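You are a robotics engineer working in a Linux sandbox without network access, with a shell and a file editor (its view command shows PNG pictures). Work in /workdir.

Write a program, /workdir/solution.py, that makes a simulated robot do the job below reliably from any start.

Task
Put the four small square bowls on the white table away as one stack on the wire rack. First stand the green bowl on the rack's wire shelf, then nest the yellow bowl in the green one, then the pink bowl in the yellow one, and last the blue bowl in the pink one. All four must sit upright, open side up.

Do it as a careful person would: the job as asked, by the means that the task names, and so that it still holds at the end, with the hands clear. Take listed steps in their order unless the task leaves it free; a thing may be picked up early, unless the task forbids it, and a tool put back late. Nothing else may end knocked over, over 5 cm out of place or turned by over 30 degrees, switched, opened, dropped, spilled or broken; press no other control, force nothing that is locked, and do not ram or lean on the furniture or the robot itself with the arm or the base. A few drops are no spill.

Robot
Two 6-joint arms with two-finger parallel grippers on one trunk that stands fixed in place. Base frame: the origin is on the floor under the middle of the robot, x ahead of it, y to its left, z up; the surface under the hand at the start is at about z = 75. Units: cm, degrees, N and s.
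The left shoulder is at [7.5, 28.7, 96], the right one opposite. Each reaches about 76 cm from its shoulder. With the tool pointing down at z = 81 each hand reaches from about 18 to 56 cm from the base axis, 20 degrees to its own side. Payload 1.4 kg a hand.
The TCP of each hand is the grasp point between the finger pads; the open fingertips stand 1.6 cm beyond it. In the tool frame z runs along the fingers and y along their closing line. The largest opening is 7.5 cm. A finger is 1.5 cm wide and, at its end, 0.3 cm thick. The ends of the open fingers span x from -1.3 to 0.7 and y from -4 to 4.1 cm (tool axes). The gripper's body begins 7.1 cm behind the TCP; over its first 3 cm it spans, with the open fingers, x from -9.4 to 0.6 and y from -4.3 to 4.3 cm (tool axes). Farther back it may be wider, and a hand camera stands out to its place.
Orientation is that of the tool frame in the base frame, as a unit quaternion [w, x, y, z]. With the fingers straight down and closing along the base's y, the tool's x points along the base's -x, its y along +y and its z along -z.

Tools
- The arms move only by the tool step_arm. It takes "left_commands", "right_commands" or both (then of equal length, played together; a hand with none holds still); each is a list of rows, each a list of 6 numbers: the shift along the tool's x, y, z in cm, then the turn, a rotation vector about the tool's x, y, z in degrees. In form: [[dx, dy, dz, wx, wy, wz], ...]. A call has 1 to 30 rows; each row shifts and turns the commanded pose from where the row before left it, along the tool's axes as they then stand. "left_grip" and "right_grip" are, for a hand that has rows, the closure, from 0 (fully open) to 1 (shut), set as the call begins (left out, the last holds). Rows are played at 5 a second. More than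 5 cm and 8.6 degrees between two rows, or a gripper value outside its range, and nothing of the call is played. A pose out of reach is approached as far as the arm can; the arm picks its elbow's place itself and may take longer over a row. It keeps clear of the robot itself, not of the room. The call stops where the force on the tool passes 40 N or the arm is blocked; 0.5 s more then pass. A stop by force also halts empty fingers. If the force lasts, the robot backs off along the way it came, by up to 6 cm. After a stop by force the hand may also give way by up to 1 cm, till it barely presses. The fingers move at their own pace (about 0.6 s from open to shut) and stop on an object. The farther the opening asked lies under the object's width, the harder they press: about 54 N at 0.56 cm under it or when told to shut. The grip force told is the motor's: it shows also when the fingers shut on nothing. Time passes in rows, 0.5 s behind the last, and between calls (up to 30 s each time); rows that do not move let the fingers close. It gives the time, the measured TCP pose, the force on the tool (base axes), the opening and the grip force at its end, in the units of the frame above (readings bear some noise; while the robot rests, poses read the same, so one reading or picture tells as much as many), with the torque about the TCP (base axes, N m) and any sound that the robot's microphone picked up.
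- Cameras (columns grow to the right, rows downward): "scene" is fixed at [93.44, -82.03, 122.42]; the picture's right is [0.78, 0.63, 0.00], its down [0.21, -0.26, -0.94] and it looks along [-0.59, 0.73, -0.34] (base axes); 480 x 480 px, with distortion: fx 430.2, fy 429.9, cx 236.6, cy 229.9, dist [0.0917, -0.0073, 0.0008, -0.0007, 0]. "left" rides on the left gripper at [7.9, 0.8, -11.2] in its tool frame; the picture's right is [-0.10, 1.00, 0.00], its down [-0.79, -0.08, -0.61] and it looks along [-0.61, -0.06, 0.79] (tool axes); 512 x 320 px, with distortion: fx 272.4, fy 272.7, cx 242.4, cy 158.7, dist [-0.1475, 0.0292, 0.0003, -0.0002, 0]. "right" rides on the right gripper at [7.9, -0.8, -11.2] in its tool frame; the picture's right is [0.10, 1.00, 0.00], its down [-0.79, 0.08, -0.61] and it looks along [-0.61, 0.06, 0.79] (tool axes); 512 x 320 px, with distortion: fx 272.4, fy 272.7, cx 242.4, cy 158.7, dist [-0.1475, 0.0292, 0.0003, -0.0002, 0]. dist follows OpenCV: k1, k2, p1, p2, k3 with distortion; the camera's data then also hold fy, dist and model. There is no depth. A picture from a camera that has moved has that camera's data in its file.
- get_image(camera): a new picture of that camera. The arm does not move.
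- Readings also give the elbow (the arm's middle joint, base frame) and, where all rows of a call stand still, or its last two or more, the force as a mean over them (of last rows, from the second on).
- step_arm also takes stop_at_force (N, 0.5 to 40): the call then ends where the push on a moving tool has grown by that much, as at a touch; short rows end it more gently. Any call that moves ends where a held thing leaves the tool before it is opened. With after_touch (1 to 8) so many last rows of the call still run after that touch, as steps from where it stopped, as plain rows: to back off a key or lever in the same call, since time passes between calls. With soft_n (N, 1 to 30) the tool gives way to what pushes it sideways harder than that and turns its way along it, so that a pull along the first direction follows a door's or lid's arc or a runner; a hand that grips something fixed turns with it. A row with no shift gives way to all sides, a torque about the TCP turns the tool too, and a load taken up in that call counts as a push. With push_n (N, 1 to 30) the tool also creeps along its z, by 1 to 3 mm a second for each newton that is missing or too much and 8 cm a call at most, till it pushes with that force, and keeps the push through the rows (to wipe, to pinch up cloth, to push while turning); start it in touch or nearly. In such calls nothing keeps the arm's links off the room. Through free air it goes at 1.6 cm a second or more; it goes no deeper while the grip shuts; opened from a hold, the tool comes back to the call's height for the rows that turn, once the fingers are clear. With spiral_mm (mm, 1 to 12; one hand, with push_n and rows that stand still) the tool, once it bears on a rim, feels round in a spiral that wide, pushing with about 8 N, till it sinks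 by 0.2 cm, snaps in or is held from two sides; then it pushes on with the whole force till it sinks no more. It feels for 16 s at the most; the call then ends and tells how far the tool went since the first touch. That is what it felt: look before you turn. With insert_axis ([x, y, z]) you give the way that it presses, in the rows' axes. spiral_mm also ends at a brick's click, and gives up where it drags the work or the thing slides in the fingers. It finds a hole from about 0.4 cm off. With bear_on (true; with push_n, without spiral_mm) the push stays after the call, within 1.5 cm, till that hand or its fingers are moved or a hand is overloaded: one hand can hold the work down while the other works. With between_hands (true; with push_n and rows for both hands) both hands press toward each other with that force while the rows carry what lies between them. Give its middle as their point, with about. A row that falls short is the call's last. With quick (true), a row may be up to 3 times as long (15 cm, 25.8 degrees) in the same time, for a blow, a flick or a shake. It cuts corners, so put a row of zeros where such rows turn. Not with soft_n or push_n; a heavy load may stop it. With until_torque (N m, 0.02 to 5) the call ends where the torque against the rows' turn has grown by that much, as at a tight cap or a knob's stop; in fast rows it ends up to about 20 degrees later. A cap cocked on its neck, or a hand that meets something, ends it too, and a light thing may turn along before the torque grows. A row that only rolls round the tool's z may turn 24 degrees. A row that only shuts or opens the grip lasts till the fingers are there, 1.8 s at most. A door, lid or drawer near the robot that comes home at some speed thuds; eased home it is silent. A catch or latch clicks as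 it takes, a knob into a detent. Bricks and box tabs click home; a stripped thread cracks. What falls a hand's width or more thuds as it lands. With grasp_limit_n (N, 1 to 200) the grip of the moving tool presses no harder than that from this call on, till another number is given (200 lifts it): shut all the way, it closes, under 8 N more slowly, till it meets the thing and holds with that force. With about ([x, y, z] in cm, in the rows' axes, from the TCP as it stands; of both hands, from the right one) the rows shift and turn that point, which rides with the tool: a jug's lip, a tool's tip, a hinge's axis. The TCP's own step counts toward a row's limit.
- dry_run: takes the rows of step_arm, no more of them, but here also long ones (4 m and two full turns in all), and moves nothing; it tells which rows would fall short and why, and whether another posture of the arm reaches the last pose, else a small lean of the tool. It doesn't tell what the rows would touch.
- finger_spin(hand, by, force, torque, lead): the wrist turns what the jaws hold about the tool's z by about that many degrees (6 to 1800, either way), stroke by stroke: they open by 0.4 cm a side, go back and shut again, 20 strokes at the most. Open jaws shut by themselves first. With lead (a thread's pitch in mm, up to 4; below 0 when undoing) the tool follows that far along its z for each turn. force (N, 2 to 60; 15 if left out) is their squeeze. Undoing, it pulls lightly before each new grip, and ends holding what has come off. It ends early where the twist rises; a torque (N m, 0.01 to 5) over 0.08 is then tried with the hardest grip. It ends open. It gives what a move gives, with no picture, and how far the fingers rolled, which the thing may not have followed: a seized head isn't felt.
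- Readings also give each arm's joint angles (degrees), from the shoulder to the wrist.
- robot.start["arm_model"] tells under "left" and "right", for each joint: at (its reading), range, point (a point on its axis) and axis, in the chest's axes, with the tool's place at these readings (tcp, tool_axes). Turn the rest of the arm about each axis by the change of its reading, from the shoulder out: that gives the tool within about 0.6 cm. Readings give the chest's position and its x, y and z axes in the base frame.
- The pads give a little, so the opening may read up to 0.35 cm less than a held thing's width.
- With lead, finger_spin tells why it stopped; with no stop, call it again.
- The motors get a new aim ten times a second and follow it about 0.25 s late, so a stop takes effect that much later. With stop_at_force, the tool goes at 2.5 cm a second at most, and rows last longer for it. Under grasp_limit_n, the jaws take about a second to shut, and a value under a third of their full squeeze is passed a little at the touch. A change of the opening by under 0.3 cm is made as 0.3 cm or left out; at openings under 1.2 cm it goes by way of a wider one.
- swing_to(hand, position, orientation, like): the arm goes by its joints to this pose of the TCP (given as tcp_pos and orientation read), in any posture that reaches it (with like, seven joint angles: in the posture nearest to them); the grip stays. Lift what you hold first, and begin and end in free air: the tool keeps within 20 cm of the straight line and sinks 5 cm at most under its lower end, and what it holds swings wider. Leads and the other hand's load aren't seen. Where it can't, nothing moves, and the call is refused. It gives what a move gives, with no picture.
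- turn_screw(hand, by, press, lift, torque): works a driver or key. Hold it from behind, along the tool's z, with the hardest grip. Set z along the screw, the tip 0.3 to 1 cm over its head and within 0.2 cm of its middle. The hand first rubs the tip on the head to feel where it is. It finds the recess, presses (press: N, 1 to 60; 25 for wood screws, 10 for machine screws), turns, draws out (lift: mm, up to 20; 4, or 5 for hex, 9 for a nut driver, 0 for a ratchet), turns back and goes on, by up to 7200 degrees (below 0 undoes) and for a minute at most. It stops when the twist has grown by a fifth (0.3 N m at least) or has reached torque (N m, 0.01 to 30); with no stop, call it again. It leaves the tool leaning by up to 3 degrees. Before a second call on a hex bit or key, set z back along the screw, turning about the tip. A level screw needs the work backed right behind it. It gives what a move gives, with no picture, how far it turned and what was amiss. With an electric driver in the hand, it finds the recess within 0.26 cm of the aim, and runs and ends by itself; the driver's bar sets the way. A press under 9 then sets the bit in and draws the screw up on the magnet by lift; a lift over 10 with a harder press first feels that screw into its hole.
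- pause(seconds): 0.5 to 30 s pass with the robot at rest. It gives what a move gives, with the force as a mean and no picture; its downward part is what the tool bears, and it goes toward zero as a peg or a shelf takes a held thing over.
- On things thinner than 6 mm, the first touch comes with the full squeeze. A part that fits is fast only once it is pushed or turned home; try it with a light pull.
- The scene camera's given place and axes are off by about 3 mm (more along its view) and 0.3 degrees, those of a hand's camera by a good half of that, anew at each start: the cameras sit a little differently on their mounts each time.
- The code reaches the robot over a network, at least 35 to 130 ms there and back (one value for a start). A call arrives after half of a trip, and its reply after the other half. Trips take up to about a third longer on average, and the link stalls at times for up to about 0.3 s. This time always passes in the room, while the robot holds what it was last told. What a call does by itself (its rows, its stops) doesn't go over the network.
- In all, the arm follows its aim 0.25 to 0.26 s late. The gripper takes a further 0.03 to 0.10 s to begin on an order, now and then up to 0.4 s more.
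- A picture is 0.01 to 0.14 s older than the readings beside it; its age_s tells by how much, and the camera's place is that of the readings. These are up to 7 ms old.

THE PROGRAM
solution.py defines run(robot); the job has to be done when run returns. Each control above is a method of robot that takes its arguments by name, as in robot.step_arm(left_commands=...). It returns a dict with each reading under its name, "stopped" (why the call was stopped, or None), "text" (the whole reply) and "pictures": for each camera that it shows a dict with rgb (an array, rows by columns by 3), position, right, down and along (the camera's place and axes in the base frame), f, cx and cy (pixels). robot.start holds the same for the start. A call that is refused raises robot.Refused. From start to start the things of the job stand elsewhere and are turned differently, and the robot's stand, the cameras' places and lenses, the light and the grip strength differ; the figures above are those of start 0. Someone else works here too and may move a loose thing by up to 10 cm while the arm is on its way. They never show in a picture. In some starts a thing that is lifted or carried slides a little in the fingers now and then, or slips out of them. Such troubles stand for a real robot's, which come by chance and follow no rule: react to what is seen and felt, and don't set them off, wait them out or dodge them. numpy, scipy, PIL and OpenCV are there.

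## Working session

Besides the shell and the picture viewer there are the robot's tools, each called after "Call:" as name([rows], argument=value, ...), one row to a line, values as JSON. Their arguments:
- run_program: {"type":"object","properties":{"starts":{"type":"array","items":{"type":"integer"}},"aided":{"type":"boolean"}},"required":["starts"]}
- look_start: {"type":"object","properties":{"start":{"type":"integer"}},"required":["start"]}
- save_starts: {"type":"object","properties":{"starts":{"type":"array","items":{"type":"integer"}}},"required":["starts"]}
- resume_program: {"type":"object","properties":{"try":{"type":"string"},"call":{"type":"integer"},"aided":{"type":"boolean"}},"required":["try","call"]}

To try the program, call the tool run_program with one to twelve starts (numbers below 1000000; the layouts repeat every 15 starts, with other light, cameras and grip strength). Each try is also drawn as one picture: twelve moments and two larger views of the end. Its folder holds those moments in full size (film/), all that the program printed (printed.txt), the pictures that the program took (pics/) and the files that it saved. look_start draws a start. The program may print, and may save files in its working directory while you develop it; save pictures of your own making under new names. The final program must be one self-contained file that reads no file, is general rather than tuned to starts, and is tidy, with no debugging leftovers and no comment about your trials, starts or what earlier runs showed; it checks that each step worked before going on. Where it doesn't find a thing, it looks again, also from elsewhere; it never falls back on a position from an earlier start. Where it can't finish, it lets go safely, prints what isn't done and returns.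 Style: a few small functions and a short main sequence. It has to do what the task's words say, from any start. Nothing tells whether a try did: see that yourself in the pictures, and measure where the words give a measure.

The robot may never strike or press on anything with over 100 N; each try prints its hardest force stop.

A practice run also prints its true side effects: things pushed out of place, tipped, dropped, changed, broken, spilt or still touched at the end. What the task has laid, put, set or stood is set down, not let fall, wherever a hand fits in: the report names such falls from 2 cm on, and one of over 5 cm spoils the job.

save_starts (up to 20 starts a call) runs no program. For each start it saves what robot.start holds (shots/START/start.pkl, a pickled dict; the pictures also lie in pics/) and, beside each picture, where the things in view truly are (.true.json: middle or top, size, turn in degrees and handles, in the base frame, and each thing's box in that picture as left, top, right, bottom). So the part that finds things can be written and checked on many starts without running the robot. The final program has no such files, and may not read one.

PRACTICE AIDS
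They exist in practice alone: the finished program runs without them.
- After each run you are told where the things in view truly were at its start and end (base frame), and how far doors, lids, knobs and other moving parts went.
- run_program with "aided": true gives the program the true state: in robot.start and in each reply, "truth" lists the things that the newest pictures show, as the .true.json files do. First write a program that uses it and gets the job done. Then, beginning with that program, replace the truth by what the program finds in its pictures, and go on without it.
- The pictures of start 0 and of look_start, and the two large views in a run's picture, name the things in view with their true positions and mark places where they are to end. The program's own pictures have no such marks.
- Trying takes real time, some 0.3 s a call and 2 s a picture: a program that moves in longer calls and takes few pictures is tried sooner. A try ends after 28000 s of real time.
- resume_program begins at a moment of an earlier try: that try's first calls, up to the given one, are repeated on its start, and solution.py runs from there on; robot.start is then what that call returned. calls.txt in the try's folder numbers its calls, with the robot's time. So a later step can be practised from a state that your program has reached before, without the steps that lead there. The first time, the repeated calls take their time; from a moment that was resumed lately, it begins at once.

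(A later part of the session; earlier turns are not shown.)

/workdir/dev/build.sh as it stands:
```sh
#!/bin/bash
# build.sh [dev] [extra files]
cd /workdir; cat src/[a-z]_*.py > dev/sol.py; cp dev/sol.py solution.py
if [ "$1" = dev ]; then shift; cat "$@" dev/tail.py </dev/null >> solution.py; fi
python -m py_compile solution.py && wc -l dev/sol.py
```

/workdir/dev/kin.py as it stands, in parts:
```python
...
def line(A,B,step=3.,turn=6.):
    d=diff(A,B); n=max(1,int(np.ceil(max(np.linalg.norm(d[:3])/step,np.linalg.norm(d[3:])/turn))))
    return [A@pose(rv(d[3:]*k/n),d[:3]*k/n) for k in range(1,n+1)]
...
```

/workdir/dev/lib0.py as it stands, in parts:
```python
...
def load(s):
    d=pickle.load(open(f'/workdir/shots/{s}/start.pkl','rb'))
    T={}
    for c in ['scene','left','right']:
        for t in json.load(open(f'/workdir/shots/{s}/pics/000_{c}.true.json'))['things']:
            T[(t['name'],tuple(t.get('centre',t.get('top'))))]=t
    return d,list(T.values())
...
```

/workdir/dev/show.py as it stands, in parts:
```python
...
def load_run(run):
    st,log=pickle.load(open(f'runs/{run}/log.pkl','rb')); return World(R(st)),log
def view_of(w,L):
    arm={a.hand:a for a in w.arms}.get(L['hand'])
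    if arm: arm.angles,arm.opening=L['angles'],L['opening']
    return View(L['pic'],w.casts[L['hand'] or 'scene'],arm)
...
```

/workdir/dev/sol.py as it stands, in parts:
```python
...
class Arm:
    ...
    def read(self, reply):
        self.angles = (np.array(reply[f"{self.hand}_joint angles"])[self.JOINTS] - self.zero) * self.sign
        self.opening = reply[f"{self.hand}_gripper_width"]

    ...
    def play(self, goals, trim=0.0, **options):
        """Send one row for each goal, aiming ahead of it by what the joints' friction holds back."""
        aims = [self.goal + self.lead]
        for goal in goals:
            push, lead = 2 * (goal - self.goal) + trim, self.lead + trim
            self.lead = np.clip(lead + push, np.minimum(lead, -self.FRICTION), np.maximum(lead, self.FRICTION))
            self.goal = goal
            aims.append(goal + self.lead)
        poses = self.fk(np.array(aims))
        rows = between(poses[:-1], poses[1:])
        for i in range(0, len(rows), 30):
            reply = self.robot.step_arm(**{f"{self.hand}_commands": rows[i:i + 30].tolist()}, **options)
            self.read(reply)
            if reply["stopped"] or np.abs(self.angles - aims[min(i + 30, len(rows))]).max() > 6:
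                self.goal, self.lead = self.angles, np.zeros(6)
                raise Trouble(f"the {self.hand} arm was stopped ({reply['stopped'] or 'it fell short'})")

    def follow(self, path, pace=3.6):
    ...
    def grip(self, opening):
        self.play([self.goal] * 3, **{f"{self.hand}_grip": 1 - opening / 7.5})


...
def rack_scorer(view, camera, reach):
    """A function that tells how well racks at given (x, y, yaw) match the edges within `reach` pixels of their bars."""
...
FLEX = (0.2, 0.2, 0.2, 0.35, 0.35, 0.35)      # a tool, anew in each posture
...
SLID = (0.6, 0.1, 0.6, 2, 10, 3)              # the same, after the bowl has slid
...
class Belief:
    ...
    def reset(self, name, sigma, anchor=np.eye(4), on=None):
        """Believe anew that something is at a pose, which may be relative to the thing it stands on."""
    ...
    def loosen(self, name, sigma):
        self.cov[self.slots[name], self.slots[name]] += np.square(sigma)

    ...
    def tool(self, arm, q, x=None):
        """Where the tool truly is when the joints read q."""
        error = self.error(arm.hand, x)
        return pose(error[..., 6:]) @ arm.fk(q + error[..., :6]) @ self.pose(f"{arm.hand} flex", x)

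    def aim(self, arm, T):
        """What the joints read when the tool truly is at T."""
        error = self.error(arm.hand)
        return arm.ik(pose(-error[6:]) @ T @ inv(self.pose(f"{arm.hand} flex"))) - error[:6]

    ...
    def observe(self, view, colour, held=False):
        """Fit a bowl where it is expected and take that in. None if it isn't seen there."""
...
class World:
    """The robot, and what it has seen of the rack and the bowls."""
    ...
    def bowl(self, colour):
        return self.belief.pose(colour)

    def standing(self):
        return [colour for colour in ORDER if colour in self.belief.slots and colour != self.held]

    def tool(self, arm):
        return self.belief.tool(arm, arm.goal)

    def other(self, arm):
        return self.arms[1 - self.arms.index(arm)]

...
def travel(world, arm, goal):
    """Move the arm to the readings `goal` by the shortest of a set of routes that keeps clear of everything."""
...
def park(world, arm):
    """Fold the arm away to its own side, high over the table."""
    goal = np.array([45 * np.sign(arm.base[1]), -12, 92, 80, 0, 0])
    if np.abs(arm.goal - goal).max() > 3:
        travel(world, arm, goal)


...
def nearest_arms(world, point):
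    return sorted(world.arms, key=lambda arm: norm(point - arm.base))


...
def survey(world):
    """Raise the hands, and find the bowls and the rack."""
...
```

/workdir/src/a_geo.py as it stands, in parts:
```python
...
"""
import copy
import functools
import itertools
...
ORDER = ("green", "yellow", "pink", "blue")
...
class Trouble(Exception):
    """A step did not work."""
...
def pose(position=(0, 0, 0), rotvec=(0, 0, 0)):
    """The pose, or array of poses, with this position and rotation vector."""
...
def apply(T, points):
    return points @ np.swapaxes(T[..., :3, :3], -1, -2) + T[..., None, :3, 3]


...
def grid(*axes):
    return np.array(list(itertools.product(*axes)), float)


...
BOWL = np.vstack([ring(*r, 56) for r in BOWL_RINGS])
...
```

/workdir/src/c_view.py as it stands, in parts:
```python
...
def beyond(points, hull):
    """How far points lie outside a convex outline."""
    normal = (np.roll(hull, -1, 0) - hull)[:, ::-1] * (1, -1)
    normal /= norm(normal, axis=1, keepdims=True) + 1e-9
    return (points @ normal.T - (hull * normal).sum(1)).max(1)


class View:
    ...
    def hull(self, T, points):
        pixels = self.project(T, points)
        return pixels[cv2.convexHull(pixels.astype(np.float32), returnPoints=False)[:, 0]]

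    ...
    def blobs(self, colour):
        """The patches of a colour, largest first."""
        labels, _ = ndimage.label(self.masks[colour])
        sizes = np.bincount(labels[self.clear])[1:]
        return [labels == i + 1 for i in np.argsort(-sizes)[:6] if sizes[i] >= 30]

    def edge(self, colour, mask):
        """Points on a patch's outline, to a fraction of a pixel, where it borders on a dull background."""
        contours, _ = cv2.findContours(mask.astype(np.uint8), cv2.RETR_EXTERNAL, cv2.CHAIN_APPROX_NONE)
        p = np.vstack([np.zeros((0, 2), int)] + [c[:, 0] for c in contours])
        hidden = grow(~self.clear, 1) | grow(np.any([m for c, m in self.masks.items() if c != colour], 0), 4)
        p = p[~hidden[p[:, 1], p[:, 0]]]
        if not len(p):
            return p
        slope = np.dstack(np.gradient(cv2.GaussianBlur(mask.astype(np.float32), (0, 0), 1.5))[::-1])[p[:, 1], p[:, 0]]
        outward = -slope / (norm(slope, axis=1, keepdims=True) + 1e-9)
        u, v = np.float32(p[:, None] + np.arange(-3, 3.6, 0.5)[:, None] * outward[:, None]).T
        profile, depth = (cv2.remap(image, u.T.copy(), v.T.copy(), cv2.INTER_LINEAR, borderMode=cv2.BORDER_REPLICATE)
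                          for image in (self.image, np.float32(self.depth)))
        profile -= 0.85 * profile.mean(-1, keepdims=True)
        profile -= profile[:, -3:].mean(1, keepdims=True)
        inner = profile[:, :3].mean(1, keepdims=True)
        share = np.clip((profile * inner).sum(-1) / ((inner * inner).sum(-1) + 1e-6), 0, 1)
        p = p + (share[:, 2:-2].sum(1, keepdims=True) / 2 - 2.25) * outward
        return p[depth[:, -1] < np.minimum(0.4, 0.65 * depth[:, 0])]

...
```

View /workdir/dev/z.png

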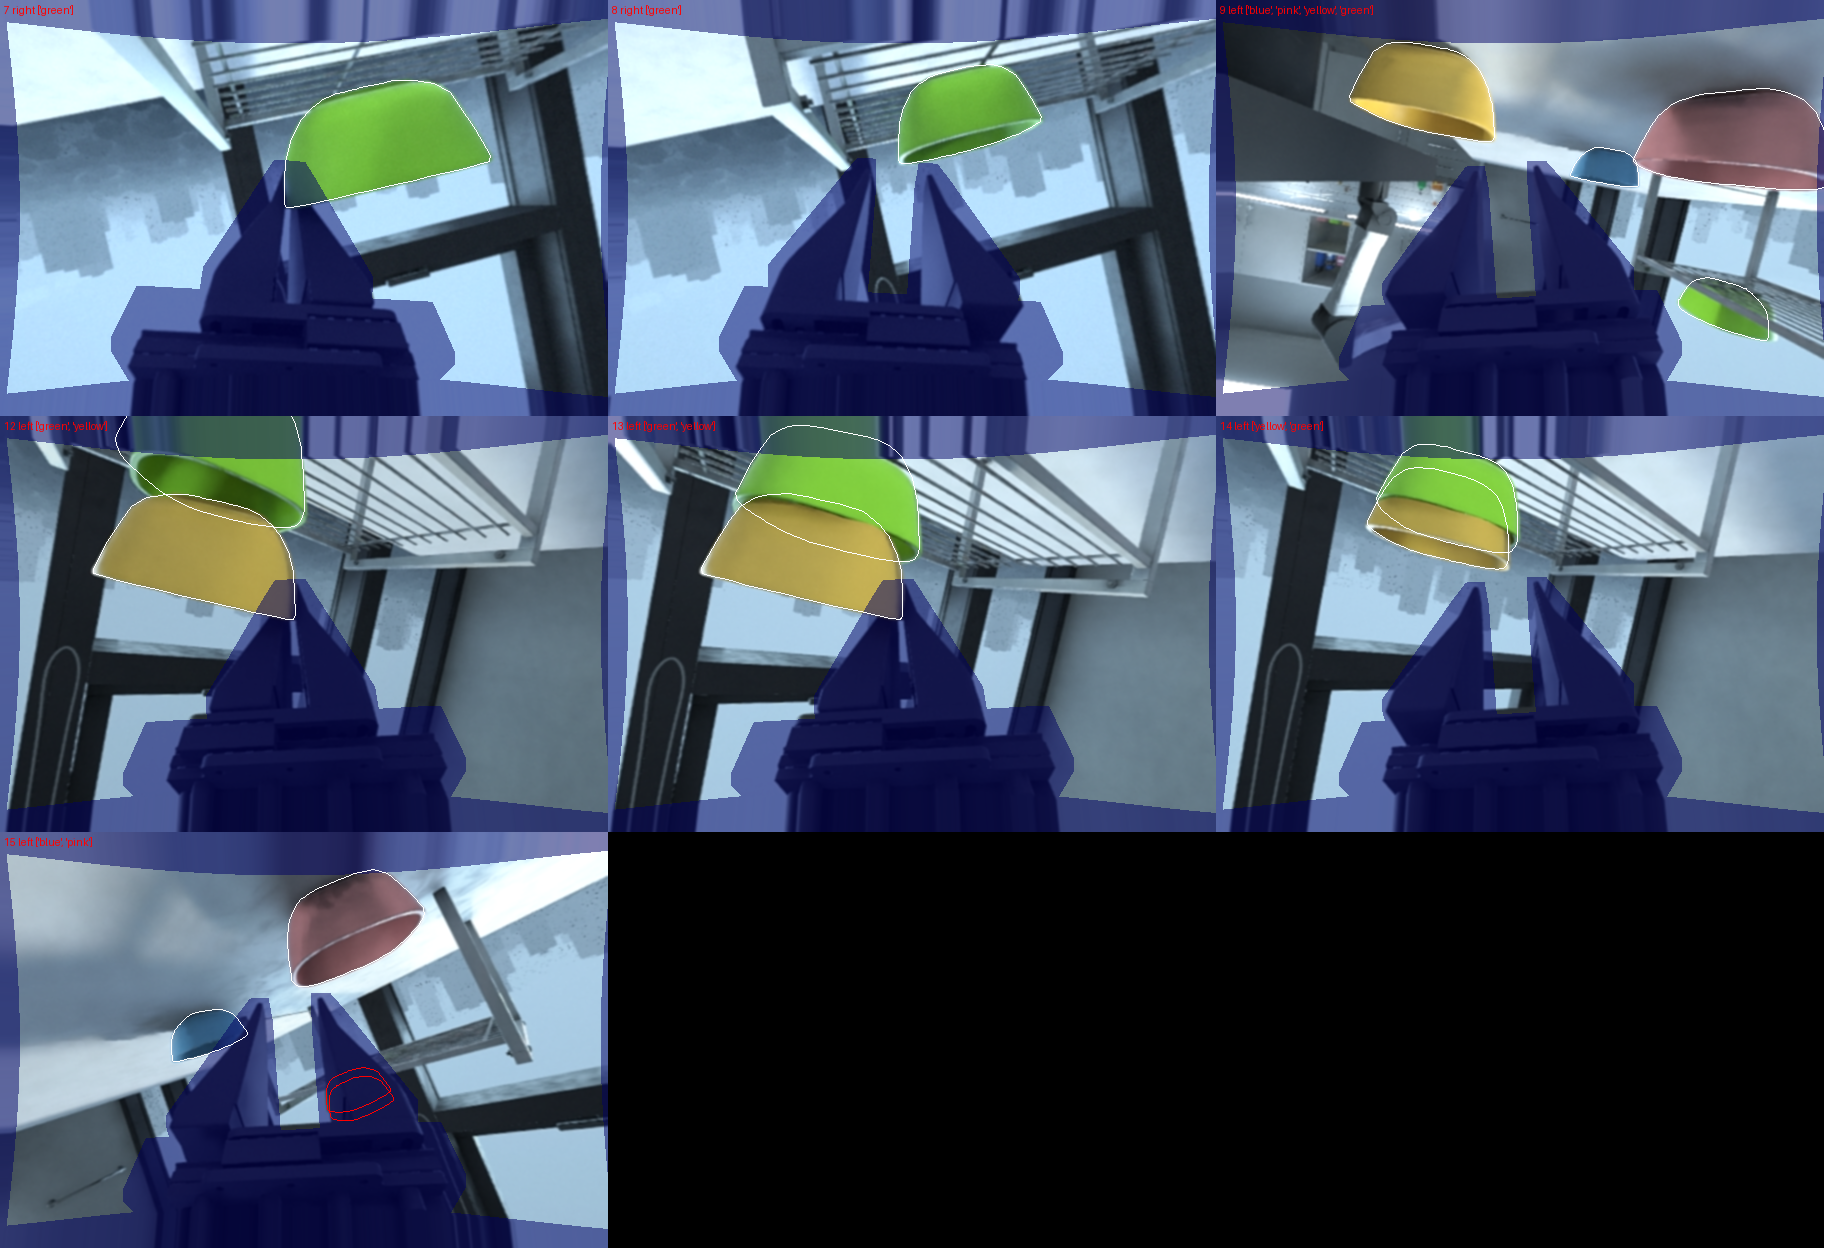

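```bash
cd /workdir && grep -v "settle" runs/009_start12/log.txt | cut -c1-200 | grep -B32 -A22 "TROUBLE in nest"; echo; grep -v "settle\|^   call" runs/009_start4/log.txt | cut -c1-200 | grep -B12 -A12 "TROUBLE in pick"
```

```text
<< choose ('left', (array([ 1., 40.]), np.int64(0)), False) cpu 0.0
>> pick left yellow
   call 33 left 17 rows t 74.2 tcp [37.37, 16.34, 84.12] F [1.3, 0.5, 1.2] w 3.06 0.0  
        obs blue ok [349.     0.98   0.     0.96   0.92   0.33   4.72]
        obs yellow ok [360.     1.     0.     0.99   0.92   0.2    4.62]
LOOK 9 call 34 left ['blue', 'yellow'] cpu 0.1 cal [ 0.05 -0.03 -0.27  1.16  0.09  2.39  0.14  0.18 -0.3 ] [ 0.01  0.14 -0.09 -0.52 -0.07  0.31]
       yellow (30.36 13.16 75.01 yaw -10.8 tilt 0.3) err [-0.33  0.06  0.01] yaw 0.2 truetilt 0 z [75.0, 79.4] 
       blue (49.82 4.65 74.98 yaw 28.6 tilt 0.2) err [-0.18  0.04 -0.02] yaw 0.6 truetilt 0 z [75.0, 79.4] 
       truth [([68.0, 19.0, 92.1], -62.0, 0)]
   call 35 left 9 rows t 76.7 tcp [34.77, 12.56, 79.39] F [-0.2, 0.4, 1.3] w 3.06 0.0  
        obs blue ok [304.     1.     0.     0.97   0.57   0.21   2.76]
        obs yellow ok [429.     0.97   0.     0.99   0.79   0.22   0.94]
LOOK 10 call 36 left ['blue', 'yellow'] cpu 0.1 cal [ 0.15 -0.06 -0.37  1.17  0.17  2.46  0.07  0.18 -0.38] [-0.03  0.07 -0.06 -0.37 -0.07  0.16]
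       yellow (30.35 13.20 75.01 yaw -11.0 tilt 0.4) err [-0.33  0.1   0.01] yaw 0.0 truetilt 0 z [75.0, 79.4] 
       blue (49.81 4.67 74.97 yaw 28.6 tilt 0.3) err [-0.18  0.06 -0.03] yaw 0.6 truetilt 0 z [75.0, 79.4] 
       truth [([68.0, 19.0, 92.1], -62.0, 0)]
   call 37 left 3 rows t 78.2 tcp [34.66, 12.51, 79.34] F [-0.9, 1.2, 2.5] w 0.25 53.6  
   call 38 left 7 rows t 80.2 tcp [33.39, 13.21, 83.85] F [2.6, -0.1, -1.9] w 0.25 54.1  
        obs blue ok [250.     0.98   0.     0.98   0.45   0.19   1.84]
        obs yellow ok [392.     1.     0.     1.     0.74   0.11   1.25]
LOOK 11 call 39 left ['blue', 'yellow'] cpu 0.1 cal [ 0.17 -0.03 -0.35  1.12  0.17  2.51  0.04  0.16 -0.33] [-0.08 -0.08 -0.04 -0.09  0.04  0.16]
       yellow (28.86 13.95 79.69 yaw -12.0 tilt 0.4) err [-0.33  0.36  0.19] yaw -1.0 truetilt 0 z [79.5, 83.9] inhand [-0.04  0.07  0.11 -0.15 -0.27 -1.28]
       blue (49.82 4.67 74.97 yaw 28.6 tilt 0.3) err [-0.17  0.07 -0.03] yaw 0.6 truetilt 0 z [75.0, 79.4] 
       truth [([68.0, 19.0, 92.1], -62.0, 0), ([29.2, 13.6, 81.7], 169.0, 0)]
>> nest left
   call 40 left 30 rows t 86.9 tcp [61.97, 23.07, 102.57] F [-13.7, 1.8, -5.7] w 0.25 53.7  
   call 41 left 4 rows t 88.3 tcp [64.19, 22.83, 100.63] F [-8.0, 1.5, -2.8] w 0.25 54.0  
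        obs green ok [124.     0.86   0.     1.     0.22   0.59   2.72]
        obs yellow NO [472.     0.47   0.     0.97]
LOOK 12 call 42 left ['green'] cpu 0.1 cal [ 0.18 -0.04 -0.41  1.19  0.16  2.52  0.02  0.16 -0.35] [ 0.02  0.   -0.08 -0.07 -0.02  0.02]
       green (67.75 19.52 89.95 yaw 27.1 tilt 0.6) err [-0.23  0.52  0.05] yaw -0.9 truetilt 0 z [89.9, 94.3] 
       truth [([68.0, 19.0, 92.1], -62.0, 0), ([66.6, 19.1, 98.1], -59.0, 1)]
!! TROUBLE in nest the yellow bowl does not lie in the hand as it should
>> free_hands
>> set_down left
   call 43 left 26 rows t 94.3 tcp [38.48, 18.73, 84.11] F [-1.1, -1.1, 2.4] w 0.25 54.2  
        obs blue ok [125.     0.97   0.     0.94   0.55   0.41   2.16]
        obs pink ok [274.     1.     0.02   0.99   0.36   0.09   1.44]
        obs green NO [130.     0.22   0.     0.58]
        obs yellow ok [387.     1.     0.     0.99   0.74   0.17   1.31]
LOOK 13 call 44 left ['blue', 'pink', 'yellow'] cpu 0.1 cal [ 0.18  0.01 -0.38  1.15  0.11  2.56  0.02  0.14 -0.28] [-0.04 -0.13 -0.03 -0.02  0.1   0.13]
       yellow (34.69 16.40 79.73 yaw 30.3 tilt 1.0) err [-0.22  0.26  0.03] yaw -0.7 truetilt 1 z [79.6, 84.2] inhand [-0.04  0.07  0.07  0.45 -0.31 -0.97]
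       pink (47.73 24.95 74.98 yaw 20.1 tilt 0.1) err [-0.27  0.25 -0.02] yaw 1.1 truetilt 0 z [75.0, 79.4] 
       blue (49.83 4.69 74.98 yaw 28.5 tilt 0.4) err [-0.16  0.08 -0.02] yaw 0.5 truetilt 0 z [75.0, 79.4] 
       truth [([68.0, 19.0, 92.1], -62.0, 0), ([34.9, 16.1, 81.9], -149.0, 1)]
   call 45 left 6 rows t 96.3 tcp [39.58, 18.56, 80.28] F [-2.3, -0.8, 0.9] w 0.25 53.9  
   call 46 left 3 rows t 97.5 tcp [39.74, 18.39, 79.37] F [-2.2, 0.3, 1.6] w 0.25 54.5  
   call 47 left 3 rows t 98.8 tcp [39.77, 18.4, 79.31] F [-3.0, 0.0, 1.1] w 3.06 0.1  
   call 48 left 9 rows t 101.2 tcp [38.87, 22.74, 83.74] F [3.6, 0.8, -3.4] w 3.06 0.0  
   call 49 left 3 rows t 102.4 tcp [38.89, 22.77, 83.78] F [0.6, -0.3, -2.0] w 3.06 0.1  
   call 50 left 3 rows t 103.5 tcp [38.9, 22.77, 83.79] F [-0.6, -0.2, -1.9] w 3.06 0.1  
   call 51 right 3 rows t 104.7 tcp [24.01, -47.95, 102.16] F [0.2, -0.4, -0.2] w 2.99 0.1  
>> locate yellow
   call 52 left 12 rows t 107.7 tcp [24.21, 21.37, 102.56] F [0.6, 1.5, -0.3] w 3.06 0.1  
        obs blue ok [80.    1.    0.    0.91  0.54  0.35  2.54]

>> in_place yellow
<< in_place (np.False_, [2.51, 41.62, -14.76], 0.2) cpu 0.0
>> choose yellow
<< choose ('right', (array([ 1., 15.]), np.int64(2)), False) cpu 0.1
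>> pick right yellow
        obs yellow ok [341.     1.     0.     0.99   0.84   0.19   3.95]
LOOK 9 call 34 right ['yellow'] cpu 0.1 cal [ 0.64 -0.51  0.44  1.86 -0.1   3.08  0.98 -0.43 -0.25] [ 0.17  0.11  0.05  0.    0.17 -0.  ]
       yellow (30.37 -6.93 75.03 yaw 31.1 tilt 0.4) err [-0.12  0.07  0.03] yaw 0.1 truetilt 0 z [75.0, 79.4] 
       truth [([58.2, -38.3, 92.1], -135.0, 0)]
        obs yellow NO [330.     0.02   0.63   0.51]
LOOK 10 call 37 right [] cpu 0.1 cal [ 0.64 -0.51  0.44  1.86 -0.1   3.08  0.98 -0.43 -0.25] [0. 0. 0. 0. 0. 0.]
       truth [([58.2, -38.3, 92.1], -135.0, 0)]
!! TROUBLE in pick the yellow bowl is not in sight
>> free_hands
>> locate yellow
        obs blue ok [186.     1.     0.     0.97   0.65   0.12   3.62]
        obs pink ok [165.     1.     0.     0.98   0.92   0.09   2.02]
        obs yellow NO [213.     0.03   0.79   0.22]
LOOK 11 call 42 right ['blue', 'pink', 'yellow'] cpu 0.2 cal [ 0.78 -0.42  0.45  1.72  0.08  3.02  0.96 -0.45 -0.18] [-0.05  0.08 -0.14  0.14 -0.19 -0.37]
       yellow (31.39 -14.04 75.00 yaw 28.4 tilt 0.0) err [-0.01 -0.04  0.  ] yaw 0.4 truetilt 0 z [75.0, 79.4] 
       pink (48.89 -12.86 74.98 yaw 22.4 tilt 0.1) err [-0.11 -0.05 -0.02] yaw 0.4 truetilt 0 z [75.0, 79.4] 
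       blue (35.68 -26.60 74.99 yaw 58.1 tilt 0.2) err [-0.02 -0.11 -0.01] yaw 0.1 truetilt 0 z [75.0, 79.4] 
       truth [([58.2, -38.3, 92.1], -135.0, 0)]
>> in_place yellow
<< in_place (np.False_, [-1.64, 35.96, -14.89], 0.0) cpu 0.0
```

```bash
cd /workdir && python dev/show.py 009_start12 m 11 12 13 17 && cp dev/z.png dev/z1.png && python dev/show.py 009_start12 11 12 13 17
```

```text
(no output)
```

View /workdir/dev/z.png

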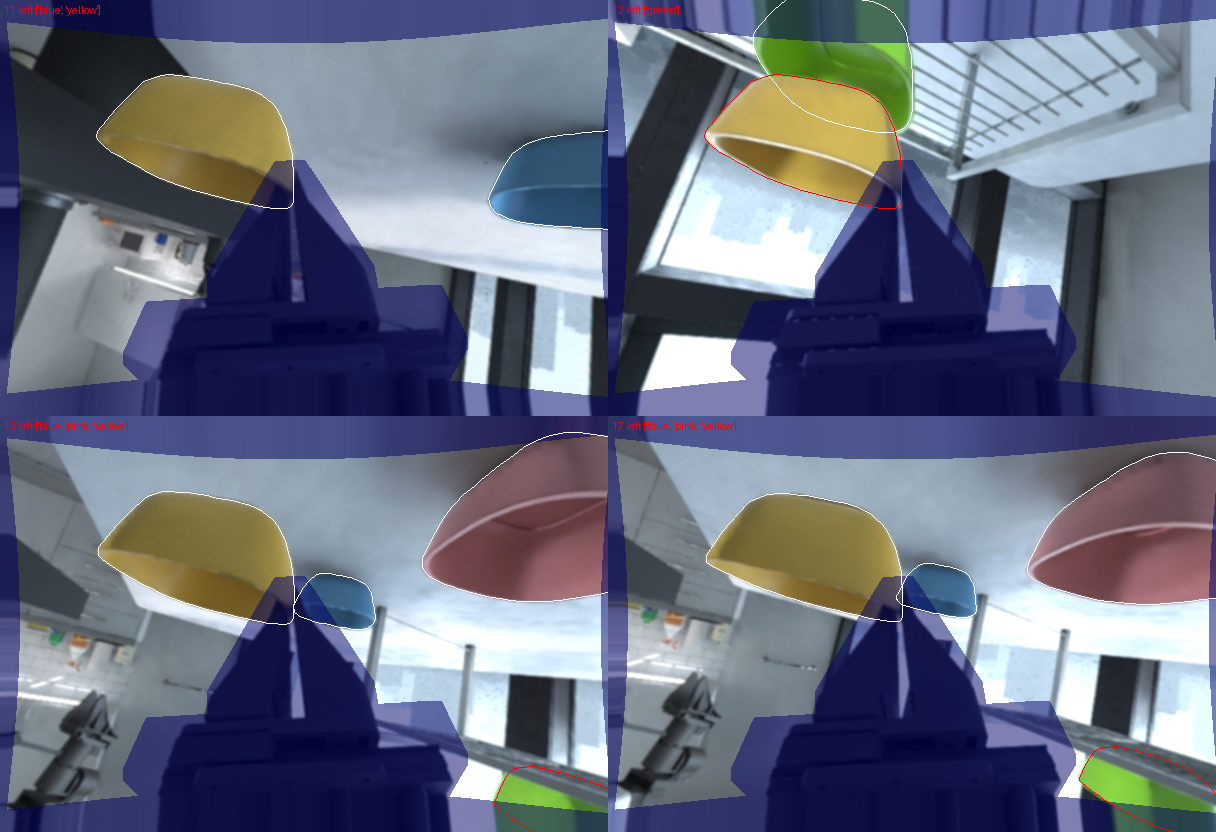

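```bash
cd /workdir && cp -r src src_v1 && python - <<'E'
import re
def sub(f,a,b):
    s=open(f).read(); assert s.count(a)==1,(f,a,s.count(a)); open(f,'w').write(s.replace(a,b))
# ---- arm
sub('src/b_arm.py','''            if reply["stopped"] or np.abs(self.angles - aims[min(i + 30, len(rows))]).max() > 6:
                self.goal, self.lead = self.angles, np.zeros(6)
                raise Trouble(f"the {self.hand} arm was stopped ({reply['stopped'] or 'it fell short'})")
''','''            if reply["stopped"] or "out of reach" in reply["text"] or np.abs(self.angles - aims[i:i + 31][-1]).max() > 6:
                self.stay(reply)
                raise Trouble(f"the {self.hand} arm was stopped ({reply['stopped'] or 'it fell short'})")

    def stay(self, reply):
        """Make the place where the arm has got to its new aim."""
        with contextlib.suppress(self.robot.Refused):
            self.robot.swing_to(hand=self.hand, position=reply[f"{self.hand}_tcp_pos"],
                                orientation=reply[f"{self.hand}_orientation"], like=reply[f"{self.hand}_joint angles"])
        self.goal, self.lead = self.angles, np.zeros(6)
''')
sub('src/a_geo.py','import copy\n','import contextlib\nimport copy\n')
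# ---- view
sub('src/c_view.py','''        p = p[~hidden[p[:, 1], p[:, 0]]]
        if not len(p):
            return p
''','''        if len(p) > 30:
            p = p[~hidden[p[:, 1], p[:, 0]] & (beyond(p, np.float32(cv2.convexHull(np.int32(p))[:, 0])) > -3)]
        if len(p) <= 30:
            return p[:0]
''')
E
cat > dev/replay.py <<'E'
"""replay each logged look with the present code: python dev/replay.py 008 009"""
import sys,glob; sys.path.insert(0,'dev')
from show import *
import sol
def yaw_of(P): return np.degrees(np.arctan2(P[1,0]-P[0,1],P[0,0]+P[1,1]))
rows=[]
for d in sorted(sum([glob.glob(f'runs/{a}_start*') for a in sys.argv[1:]],[])):
    try: w,log=load_run(d[5:])
    except Exception as e: continue
    for i,L in enumerate(log):
        v=view_of(w,L); w.belief.__dict__=copy.deepcopy(L['before']); w.held=L['held']; w.stack=L['stack']; w.holder={a.hand:a for a in w.arms}.get(L['holder'])
        if v.arm: w.belief.reset(f'{v.arm.hand} flex',FLEX)
        T=[t for t in L['truth'] or [] if t['name']=='square bowl']
        for c in w.standing()[::-1]+([w.held] if w.held and v.arm is w.holder else []):
            v.why=(); held=c==w.held
            if held: w.belief.loosen('grasp',np.multiply(SLID,.15))
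            f=w.belief.observe(v,c,held)
            if not v.why or not T: continue
            P=w.belief.tool(v.arm,v.angles)@inv(w.belief.pose('grasp')) if held else w.bowl(c); m=(P@[0,0,2.2,1])[:3]; t=min(T,key=lambda t:norm(t['centre']-m))
            rows.append((d[5:],i,c,held,c in w.stack,bool(f),L['camera'][2,3]<P[2,3],norm(m-t['centre']),abs((yaw_of(P)-t['yaw']+45)%90-45),*(list(v.why)+[np.nan]*3)[:7]))
pickle.dump(rows,open('dev/rows.pkl','wb'))
E
dev/build.sh && time python dev/replay.py 008 009 && python - <<'E'
import pickle,numpy as np
R=pickle.load(open('/workdir/dev/rows.pkl','rb')); np.set_printoptions(precision=2,suppress=True,linewidth=200)
print(len(R))
for r in R:
    if r[10]<0.75 or not r[5] or r[8]>5: print(r[0],r[1],r[2],'held' if r[3] else 'stack' if r[4] else '', 'ok' if r[5] else 'NO','below' if r[6] else '',np.array(r[7:],float))
E
```

```text
970 dev/sol.py
958
008_start0 9 green stack NO below [ 0.69  0.61 92.    0.33  0.    0.43   nan   nan   nan]
008_start0 10 green stack ok below [ 0.5   1.3  80.    0.59  0.    0.66  0.16  1.5   3.49]
008_start0 11 green stack NO below [  0.64   0.54 189.     0.48   0.     0.59    nan    nan    nan]
008_start0 17 green stack ok below [ 0.54  0.94 34.    0.56  0.    0.68  0.1   2.13 10.74]
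008_start0 18 yellow stack ok  [ 0.57  5.09 90.    0.89  0.    0.99  0.15  0.42  2.18]
008_start0 19 yellow stack ok  [ 0.56  6.04 68.    0.87  0.    0.97  0.1   0.54  3.3 ]
008_start0 20 pink  ok  [  0.85   7.11 179.     0.93   0.     0.98   0.4    0.28   2.71]
008_start0 21 green stack NO below [ 0.6   0.23 38.    0.16  0.    0.78   nan   nan   nan]
008_start0 22 green stack ok below [ 0.8   0.35 34.    0.56  0.    0.91  0.09  1.27 12.24]
008_start0 24 pink stack ok  [ 0.86  9.69 95.    0.97  0.    0.94  0.17  0.39  2.94]
008_start0 25 pink stack ok  [ 0.83  9.48 66.    0.86  0.    0.87  0.11  0.56  2.8 ]
008_start0 26 blue  ok  [  0.7    7.83 162.     0.93   0.     0.83   0.39   0.28   1.97]
008_start4 15 pink  NO  [  6.1    0.19 242.     0.06   0.22   0.35    nan    nan    nan]
008_start4 16 pink  NO  [  3.13   0.56 135.     1.     0.     0.95   0.7    0.51  36.65]
009_start10 6 pink  NO  [ 0.51  1.23 42.    0.81  0.    0.52   nan   nan   nan]
009_start10 13 blue  NO  [  0.53   0.66 168.     0.87   0.     0.36    nan    nan    nan]
009_start10 15 green stack NO below [  0.57   0.57 116.     0.04   0.     0.57    nan    nan    nan]
009_start10 25 green stack NO  [ 0.36  1.28 39.    1.    0.    0.58   nan   nan   nan]
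009_start11 9 blue  NO  [ 0.08  0.07 34.    0.79  0.    0.58   nan   nan   nan]
009_start11 9 green stack ok below [  0.11   0.51 170.     0.53   0.     0.8    0.28   2.64   5.83]
009_start11 11 green stack ok below [ 0.14  0.67 96.    0.67  0.    0.87  0.16  1.78  3.74]
009_start11 21 green stack NO below [ 0.37  0.69 31.    0.45  0.    0.68   nan   nan   nan]
009_start11 25 green stack NO  [ 0.48  0.22 41.    1.    0.    0.58   nan   nan   nan]
009_start11 26 green stack NO  [ 0.3   0.27 34.    1.    0.    0.6    nan   nan   nan]
009_start12 13 green stack NO below [  0.56   0.86 130.     0.22   0.     0.58    nan    nan    nan]
009_start12 15 green stack NO below [  0.56   0.8  158.     0.41   0.     0.66    nan    nan    nan]
009_start12 17 green stack NO below [  0.56   0.8  176.     0.28   0.     0.59    nan    nan    nan]
009_start12 21 yellow stack NO below [ 0.88  0.81 56.    1.    0.    0.57   nan   nan   nan]
009_start12 21 green stack NO below [ 0.39  1.68 74.    0.3   0.    0.69   nan   nan   nan]
009_start12 22 yellow stack NO below [ 0.89  0.82 57.    1.    0.    0.5    nan   nan   nan]
009_start12 23 yellow stack NO below [ 0.89  0.82 86.    1.    0.    0.56   nan   nan   nan]
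009_start12 23 green stack NO below [  0.39   1.66 116.     0.39   0.     0.79    nan    nan    nan]
009_start12 27 green stack NO below [ 0.4   1.03 42.    0.38  0.    0.59   nan   nan   nan]
009_start12 31 pink stack ok  [ 0.51  3.88 65.    0.62  0.    0.85  0.07  1.26  4.58]
009_start12 31 green stack NO  [ 0.45  1.21 32.    1.    0.    0.6    nan   nan   nan]
009_start2 4 green  NO  [  5.15   3.65 200.     0.03   0.55   0.25    nan    nan    nan]
009_start2 11 blue  ok  [ 1.    0.22 51.    0.59  0.    0.86  0.06  1.22  3.37]
009_start3 2 green  ok  [ 0.56  0.52 47.    0.74  0.    0.62  0.31  0.98  1.56]
009_start3 3 green  NO  [  0.62   0.43 106.     0.64   0.     0.5     nan    nan    nan]
009_start3 9 green stack NO below [  0.45   0.96 195.     0.56   0.     0.57    nan    nan    nan]
009_start3 10 green stack ok below [ 0.27 26.75 87.    0.57  0.    0.64  0.15  1.48  8.47]
009_start3 11 green stack NO below [  0.19  33.44 187.     0.44   0.     0.66    nan    nan    nan]
009_start3 12 green stack ok  [  0.42  33.39 128.     0.61   0.01   0.97   0.14   1.85   6.3 ]
009_start3 13 green stack ok  [  0.19  31.64 157.     0.71   0.     0.98   0.22   1.06  19.73]
009_start3 14 green stack ok  [  0.18  16.14 128.     0.98   0.     0.99   0.31   0.24   7.57]
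009_start3 18 green stack ok  [ 0.11 11.74 35.    0.91  0.    0.98  0.06  0.51  9.71]
009_start3 20 green stack ok  [ 0.49  5.65 72.    1.    0.    0.89  0.17  0.19  8.96]
009_start3 24 green stack ok  [ 0.46  5.48 31.    1.    0.    0.95  0.05  0.08  2.29]
009_start3 25 green stack ok  [ 0.41  5.09 53.    0.98  0.    0.72  0.09  0.19  4.18]
009_start3 25 blue held NO  [  0.33   0.66 246.     0.45   0.     0.94    nan    nan    nan]
009_start3 26 green stack ok  [ 0.53  5.12 53.    1.    0.    0.81  0.12  0.07  0.43]
009_start4 10 yellow  NO  [  7.14   3.11 330.     0.02   0.63   0.51    nan    nan    nan]
009_start4 11 yellow  NO  [  7.08   3.19 213.     0.03   0.79   0.22    nan    nan    nan]
009_start4 29 green stack NO  [ 0.18  1.11 45.    1.    0.    0.56   nan   nan   nan]
009_start5 3 green  NO  [  0.13   1.45 111.     0.88   0.     0.56    nan    nan    nan]
009_start5 15 green stack ok below [ 0.51  0.03 50.    0.58  0.    0.85  0.14  1.86 12.41]
009_start5 17 green stack NO below [ 0.49  0.09 91.    0.37  0.    0.84   nan   nan   nan]
009_start6 15 green stack ok below [ 0.42  0.64 33.    0.73  0.    0.9   0.04  1.24  2.59]
009_start6 21 green stack NO below [ 0.45  4.   37.    0.    0.07  0.55   nan   nan   nan]
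009_start6 22 green stack ok below [ 0.56  4.03 57.    0.56  0.    0.85  0.16  2.62  4.3 ]
009_start6 26 pink  ok  [  0.33   5.66 177.     0.93   0.     0.97   0.4    0.25   1.02]
009_start6 27 green stack ok below [ 0.39  2.5  99.    0.69  0.    0.63  0.14  1.21  3.54]
009_start6 29 green stack NO below [ 0.37  2.98 80.    0.29  0.    0.53   nan   nan   nan]
009_start6 30 pink stack ok  [  0.55   5.09 102.     0.91   0.     0.95   0.17   0.45   3.32]
009_start6 31 pink stack ok  [ 0.54  5.75 76.    0.86  0.    0.85  0.11  0.54  4.79]
009_start6 32 blue  ok  [  0.38   8.07 180.     0.96   0.     0.85   0.41   0.3    2.19]
009_start7 10 green  NO  [  5.84   0.79 285.     0.44   0.     0.59    nan    nan    nan]
009_start7 18 blue  NO  [ 0.28  0.06 73.    0.89  0.16  0.97   nan   nan   nan]
009_start8 15 green stack NO below [ 0.69  2.14 46.    0.35  0.    0.65   nan   nan   nan]
009_start8 16 green stack NO below [ 0.69  2.24 36.    0.47  0.    0.66   nan   nan   nan]
009_start8 21 green stack NO below [ 0.6   2.92 90.    0.33  0.    0.71   nan   nan   nan]
009_start8 22 pink stack NO below [ 0.77  2.19 86.    1.    0.    0.51   nan   nan   nan]
009_start8 23 green stack NO below [  0.6    2.81 103.     0.33   0.     0.72    nan    nan    nan]
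009_start8 25 pink stack ok  [ 0.68  2.01 72.    0.71  0.    0.9   0.09  0.91  4.25]
009_start9 1 blue  ok  [  0.34   1.37 124.     0.71   0.     0.66   0.56   1.57   1.16]
009_start9 14 yellow  ok  [  0.28   0.84 388.     0.75   0.     0.97   0.55   0.93   0.5 ]
009_start9 14 green stack ok below [ 0.51  0.02 78.    0.67  0.01  1.    0.17  1.33 21.55]
real	0m38.446s
user	0m39.465s
sys	0m0.777s
```

```bash
cd /workdir && cat > dev/edges.py <<'E'
import sys; sys.path.insert(0,'dev')
from show import *
tiles=[]
for a in sys.argv[1:]:
    run,i=a.split(':'); w,log=load_run(run); L=log[int(i)]; v=view_of(w,L); im=np.clip(v.image,0,255).astype(np.uint8); im[~v.clear]=im[~v.clear]//2+np.uint8([0,0,50])
    im=Image.fromarray(im[:300,40:570]).resize((1060,600),Image.BICUBIC); D=ImageDraw.Draw(im)
    for c,col in zip(ORDER,['lime','red','magenta','cyan']):
        b=v.blobs(c)
        if b:
            for p in v.edge(c,np.any(b[:2],0)): x,y=(p-(40,0))*2+.5; D.ellipse([x-1,y-1,x+1,y+1],fill=col)
    for c,P in L['poses'].items():
        T=inv(L['camera'])@P
        if apply(T,BOWL)[:,2].min()>1: h=(v.hull(T,BOWL)-(40,0))*2+.5; D.line(np.vstack([h,h[:1]]).ravel().tolist(),fill='white')
    D.text((4,4),a,fill='red'); tiles.append(im)
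M=Image.new('RGB',(2120,600*((len(tiles)+1)//2)))
for i,t in enumerate(tiles): M.paste(t,(1060*(i%2),600*(i//2)))
M.save('dev/z.png')
E
python dev/edges.py 009_start3:25 008_start0:20 008_start0:24 009_start6:26; grep -B4 "LOOK 25" runs/009_start3/log.txt
```

```text
   settle 0.25 0.13/0.7 -> 0.13/0.7 in 0 slack 4.0 lead [ 0.15  0.5   0.2  -0.2   0.25  0.25]
        obs pink NO [127.     0.37   0.     0.82]
        obs green ok [53.    1.    0.    0.61  0.09  0.07  1.31]
        obs blue ok [352.     0.64   0.     0.94   0.41   1.35   1.56]
LOOK 25 call 87 left ['green', 'blue'] cpu 0.1 cal [ 0.61  0.42 -0.14  0.92  1.51  4.04  0.25 -0.04  0.31] [ 0.11 -0.01  0.03 -0.03  0.02  0.02]
```

View /workdir/dev/z.png

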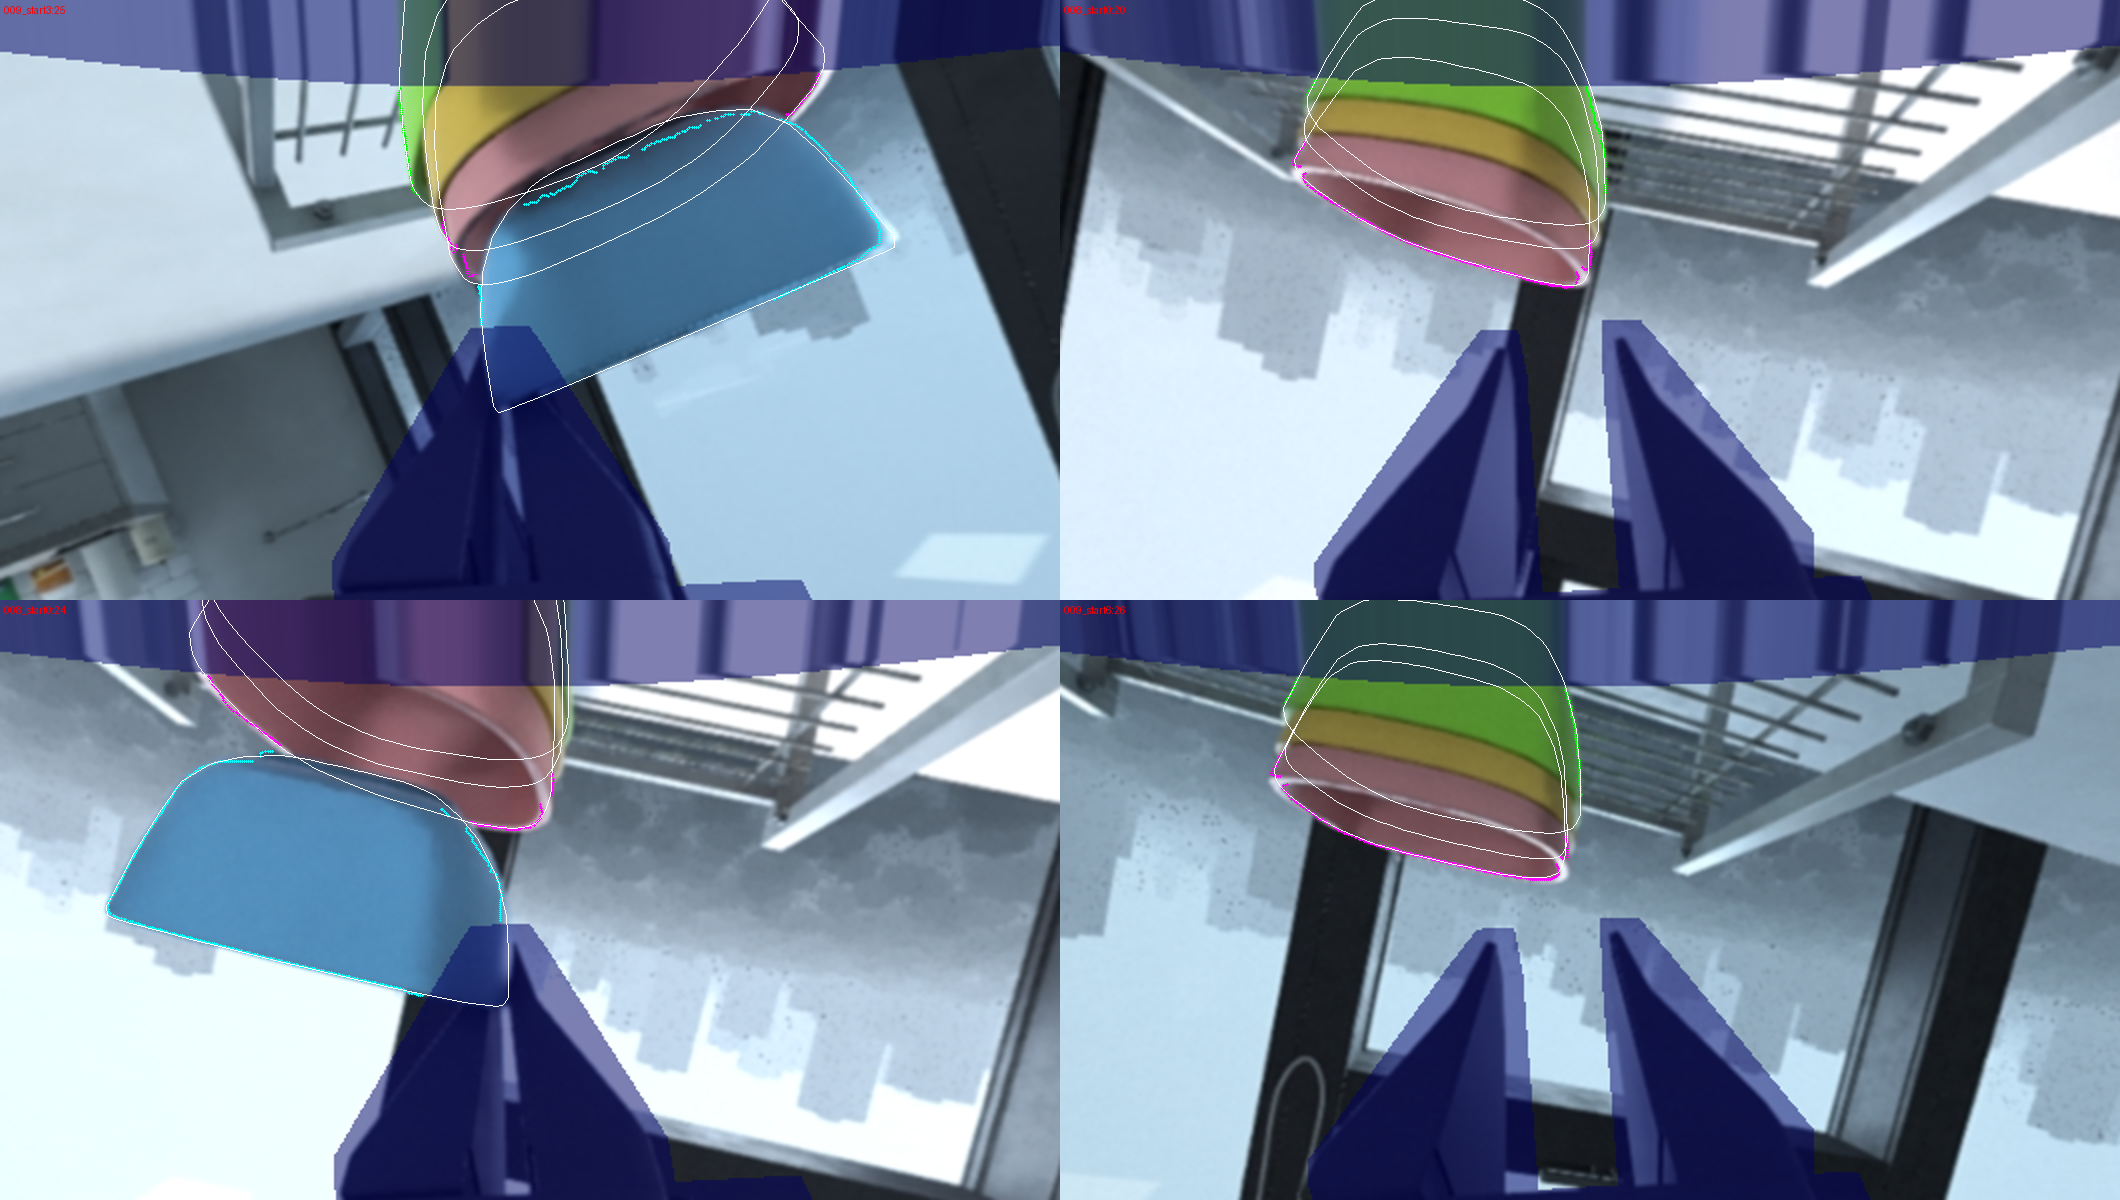

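```bash
cd /workdir && cat > dev/rackchk.py <<'E'
import sys,glob; sys.path.insert(0,'dev')
from show import *
import time
np.set_printoptions(precision=2,suppress=True,linewidth=200)
rng=np.random.default_rng(0)
for d in sorted(sum([glob.glob(f'runs/{a}_start*') for a in sys.argv[1:]],[])):
    try: w,log=load_run(d[5:])
    except Exception as e: continue
    for i,L in enumerate(log):
        if L['held']=='green' and L['poses']['green'][2,3]>89:
            v=view_of(w,L); R=L['rack']; t0=time.time(); f=rack_scorer(v,L['camera'],4); out=[]
            for k in range(7):
                a=rng.uniform(0,6.28); off=np.array([np.cos(a),np.sin(a)])*(0 if k==0 else rng.uniform(5,10))
                shifts=grid(np.arange(-12,12.1,.75),np.arange(-12,12.1,.75),(-4,0,4))
                s=f(shifts+(*(R[:2,3]+off),np.degrees(np.arctan2(R[1,0],R[0,0])))); near=norm(shifts[:,:2],axis=1)<2.5
                out.append((s[near].max(),s[~near].max()))
            print(d[5:],i,'still %.2f vs %.2f |'%out[0],'moved: near',np.array(out)[1:,0],'far',np.array(out)[1:,1],'%.1f'%(time.time()-t0))
E
python dev/rackchk.py 008 009
```

```text
008_start0 7 still 0.23 vs 0.25 | moved: near [0.17 0.18 0.24 0.14 0.23 0.22] far [0.25 0.24 0.24 0.25 0.24 0.24] 0.6
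008_start1 7 still 0.18 vs 0.17 | moved: near [0.08 0.12 0.09 0.13 0.09 0.11] far [0.18 0.19 0.19 0.2  0.2  0.18] 0.6
008_start4 7 still 0.22 vs 0.20 | moved: near [0.12 0.13 0.17 0.08 0.16 0.17] far [0.23 0.23 0.22 0.22 0.2  0.23] 0.5
009_start1 7 still 0.19 vs 0.17 | moved: near [0.1  0.1  0.09 0.04 0.09 0.1 ] far [0.19 0.17 0.18 0.18 0.17 0.19] 0.5
009_start10 7 still 0.10 vs 0.11 | moved: near [0.09 0.12 0.07 0.08 0.11 0.09] far [0.1  0.11 0.11 0.11 0.1  0.11] 0.5
009_start11 7 still 0.18 vs 0.19 | moved: near [0.16 0.15 0.09 0.13 0.12 0.08] far [0.2  0.2  0.18 0.19 0.2  0.18] 0.5
009_start12 7 still 0.18 vs 0.18 | moved: near [0.1  0.1  0.17 0.16 0.13 0.17] far [0.17 0.17 0.18 0.17 0.18 0.18] 0.5
009_start2 9 still 0.16 vs 0.18 | moved: near [0.17 0.13 0.1  0.11 0.06 0.09] far [0.19 0.18 0.19 0.18 0.17 0.18] 0.6
009_start3 7 still 0.21 vs 0.22 | moved: near [0.11 0.21 0.13 0.19 0.19 0.08] far [0.22 0.22 0.21 0.21 0.22 0.22] 0.5
009_start4 7 still 0.22 vs 0.23 | moved: near [0.22 0.18 0.14 0.15 0.21 0.09] far [0.22 0.22 0.24 0.23 0.24 0.22] 0.5
009_start5 7 still 0.25 vs 0.24 | moved: near [0.14 0.18 0.13 0.14 0.15 0.14] far [0.24 0.24 0.25 0.23 0.24 0.24] 0.5
009_start6 13 still 0.22 vs 0.23 | moved: near [0.08 0.2  0.09 0.22 0.2  0.13] far [0.23 0.23 0.22 0.23 0.23 0.22] 0.5
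009_start7 15 still 0.27 vs 0.29 | moved: near [0.09 0.13 0.16 0.12 0.16 0.24] far [0.29 0.28 0.3  0.28 0.28 0.29] 0.5
009_start8 7 still 0.17 vs 0.15 | moved: near [0.09 0.16 0.05 0.05 0.05 0.07] far [0.15 0.16 0.16 0.15 0.16 0.16] 0.5
009_start9 7 still 0.13 vs 0.13 | moved: near [0.11 0.08 0.09 0.1  0.07 0.08] far [0.13 0.13 0.14 0.13 0.13 0.13] 0.5
```

```bash
cd /workdir && cat > dev/x3.py <<'E'

def run(robot):
    w = World(robot); survey(w)
    arm = nearest_arms(w, w.rack[:3, 3])[0]; park(w, w.other(arm))
    side = -np.sign(apply(inv(w.rack), arm.base[None])[0, 1]); d = w.rack[:3, 1] * side
    p = apply(w.rack, np.array([[0, -side * 13, 14.8]]))[0]
    az = np.degrees(np.arctan2(*(p - arm.base)[1::-1]))
    T = pose(p, az * Z) @ pose(rotvec=125 * Y)
    arm.grip(0); travel(w, arm, w.belief.aim(arm, T))
    row = [*(T[:3, :3].T @ d * 0.5).tolist(), 0, 0, 0]
    r = robot.step_arm(**{f'{arm.hand}_commands': [row] * 10}, stop_at_force=25); print(r['text'][:400])
E
dev/build.sh; cat dev/sol.py dev/x3.py > solution.py
```

```text
970 dev/sol.py
```

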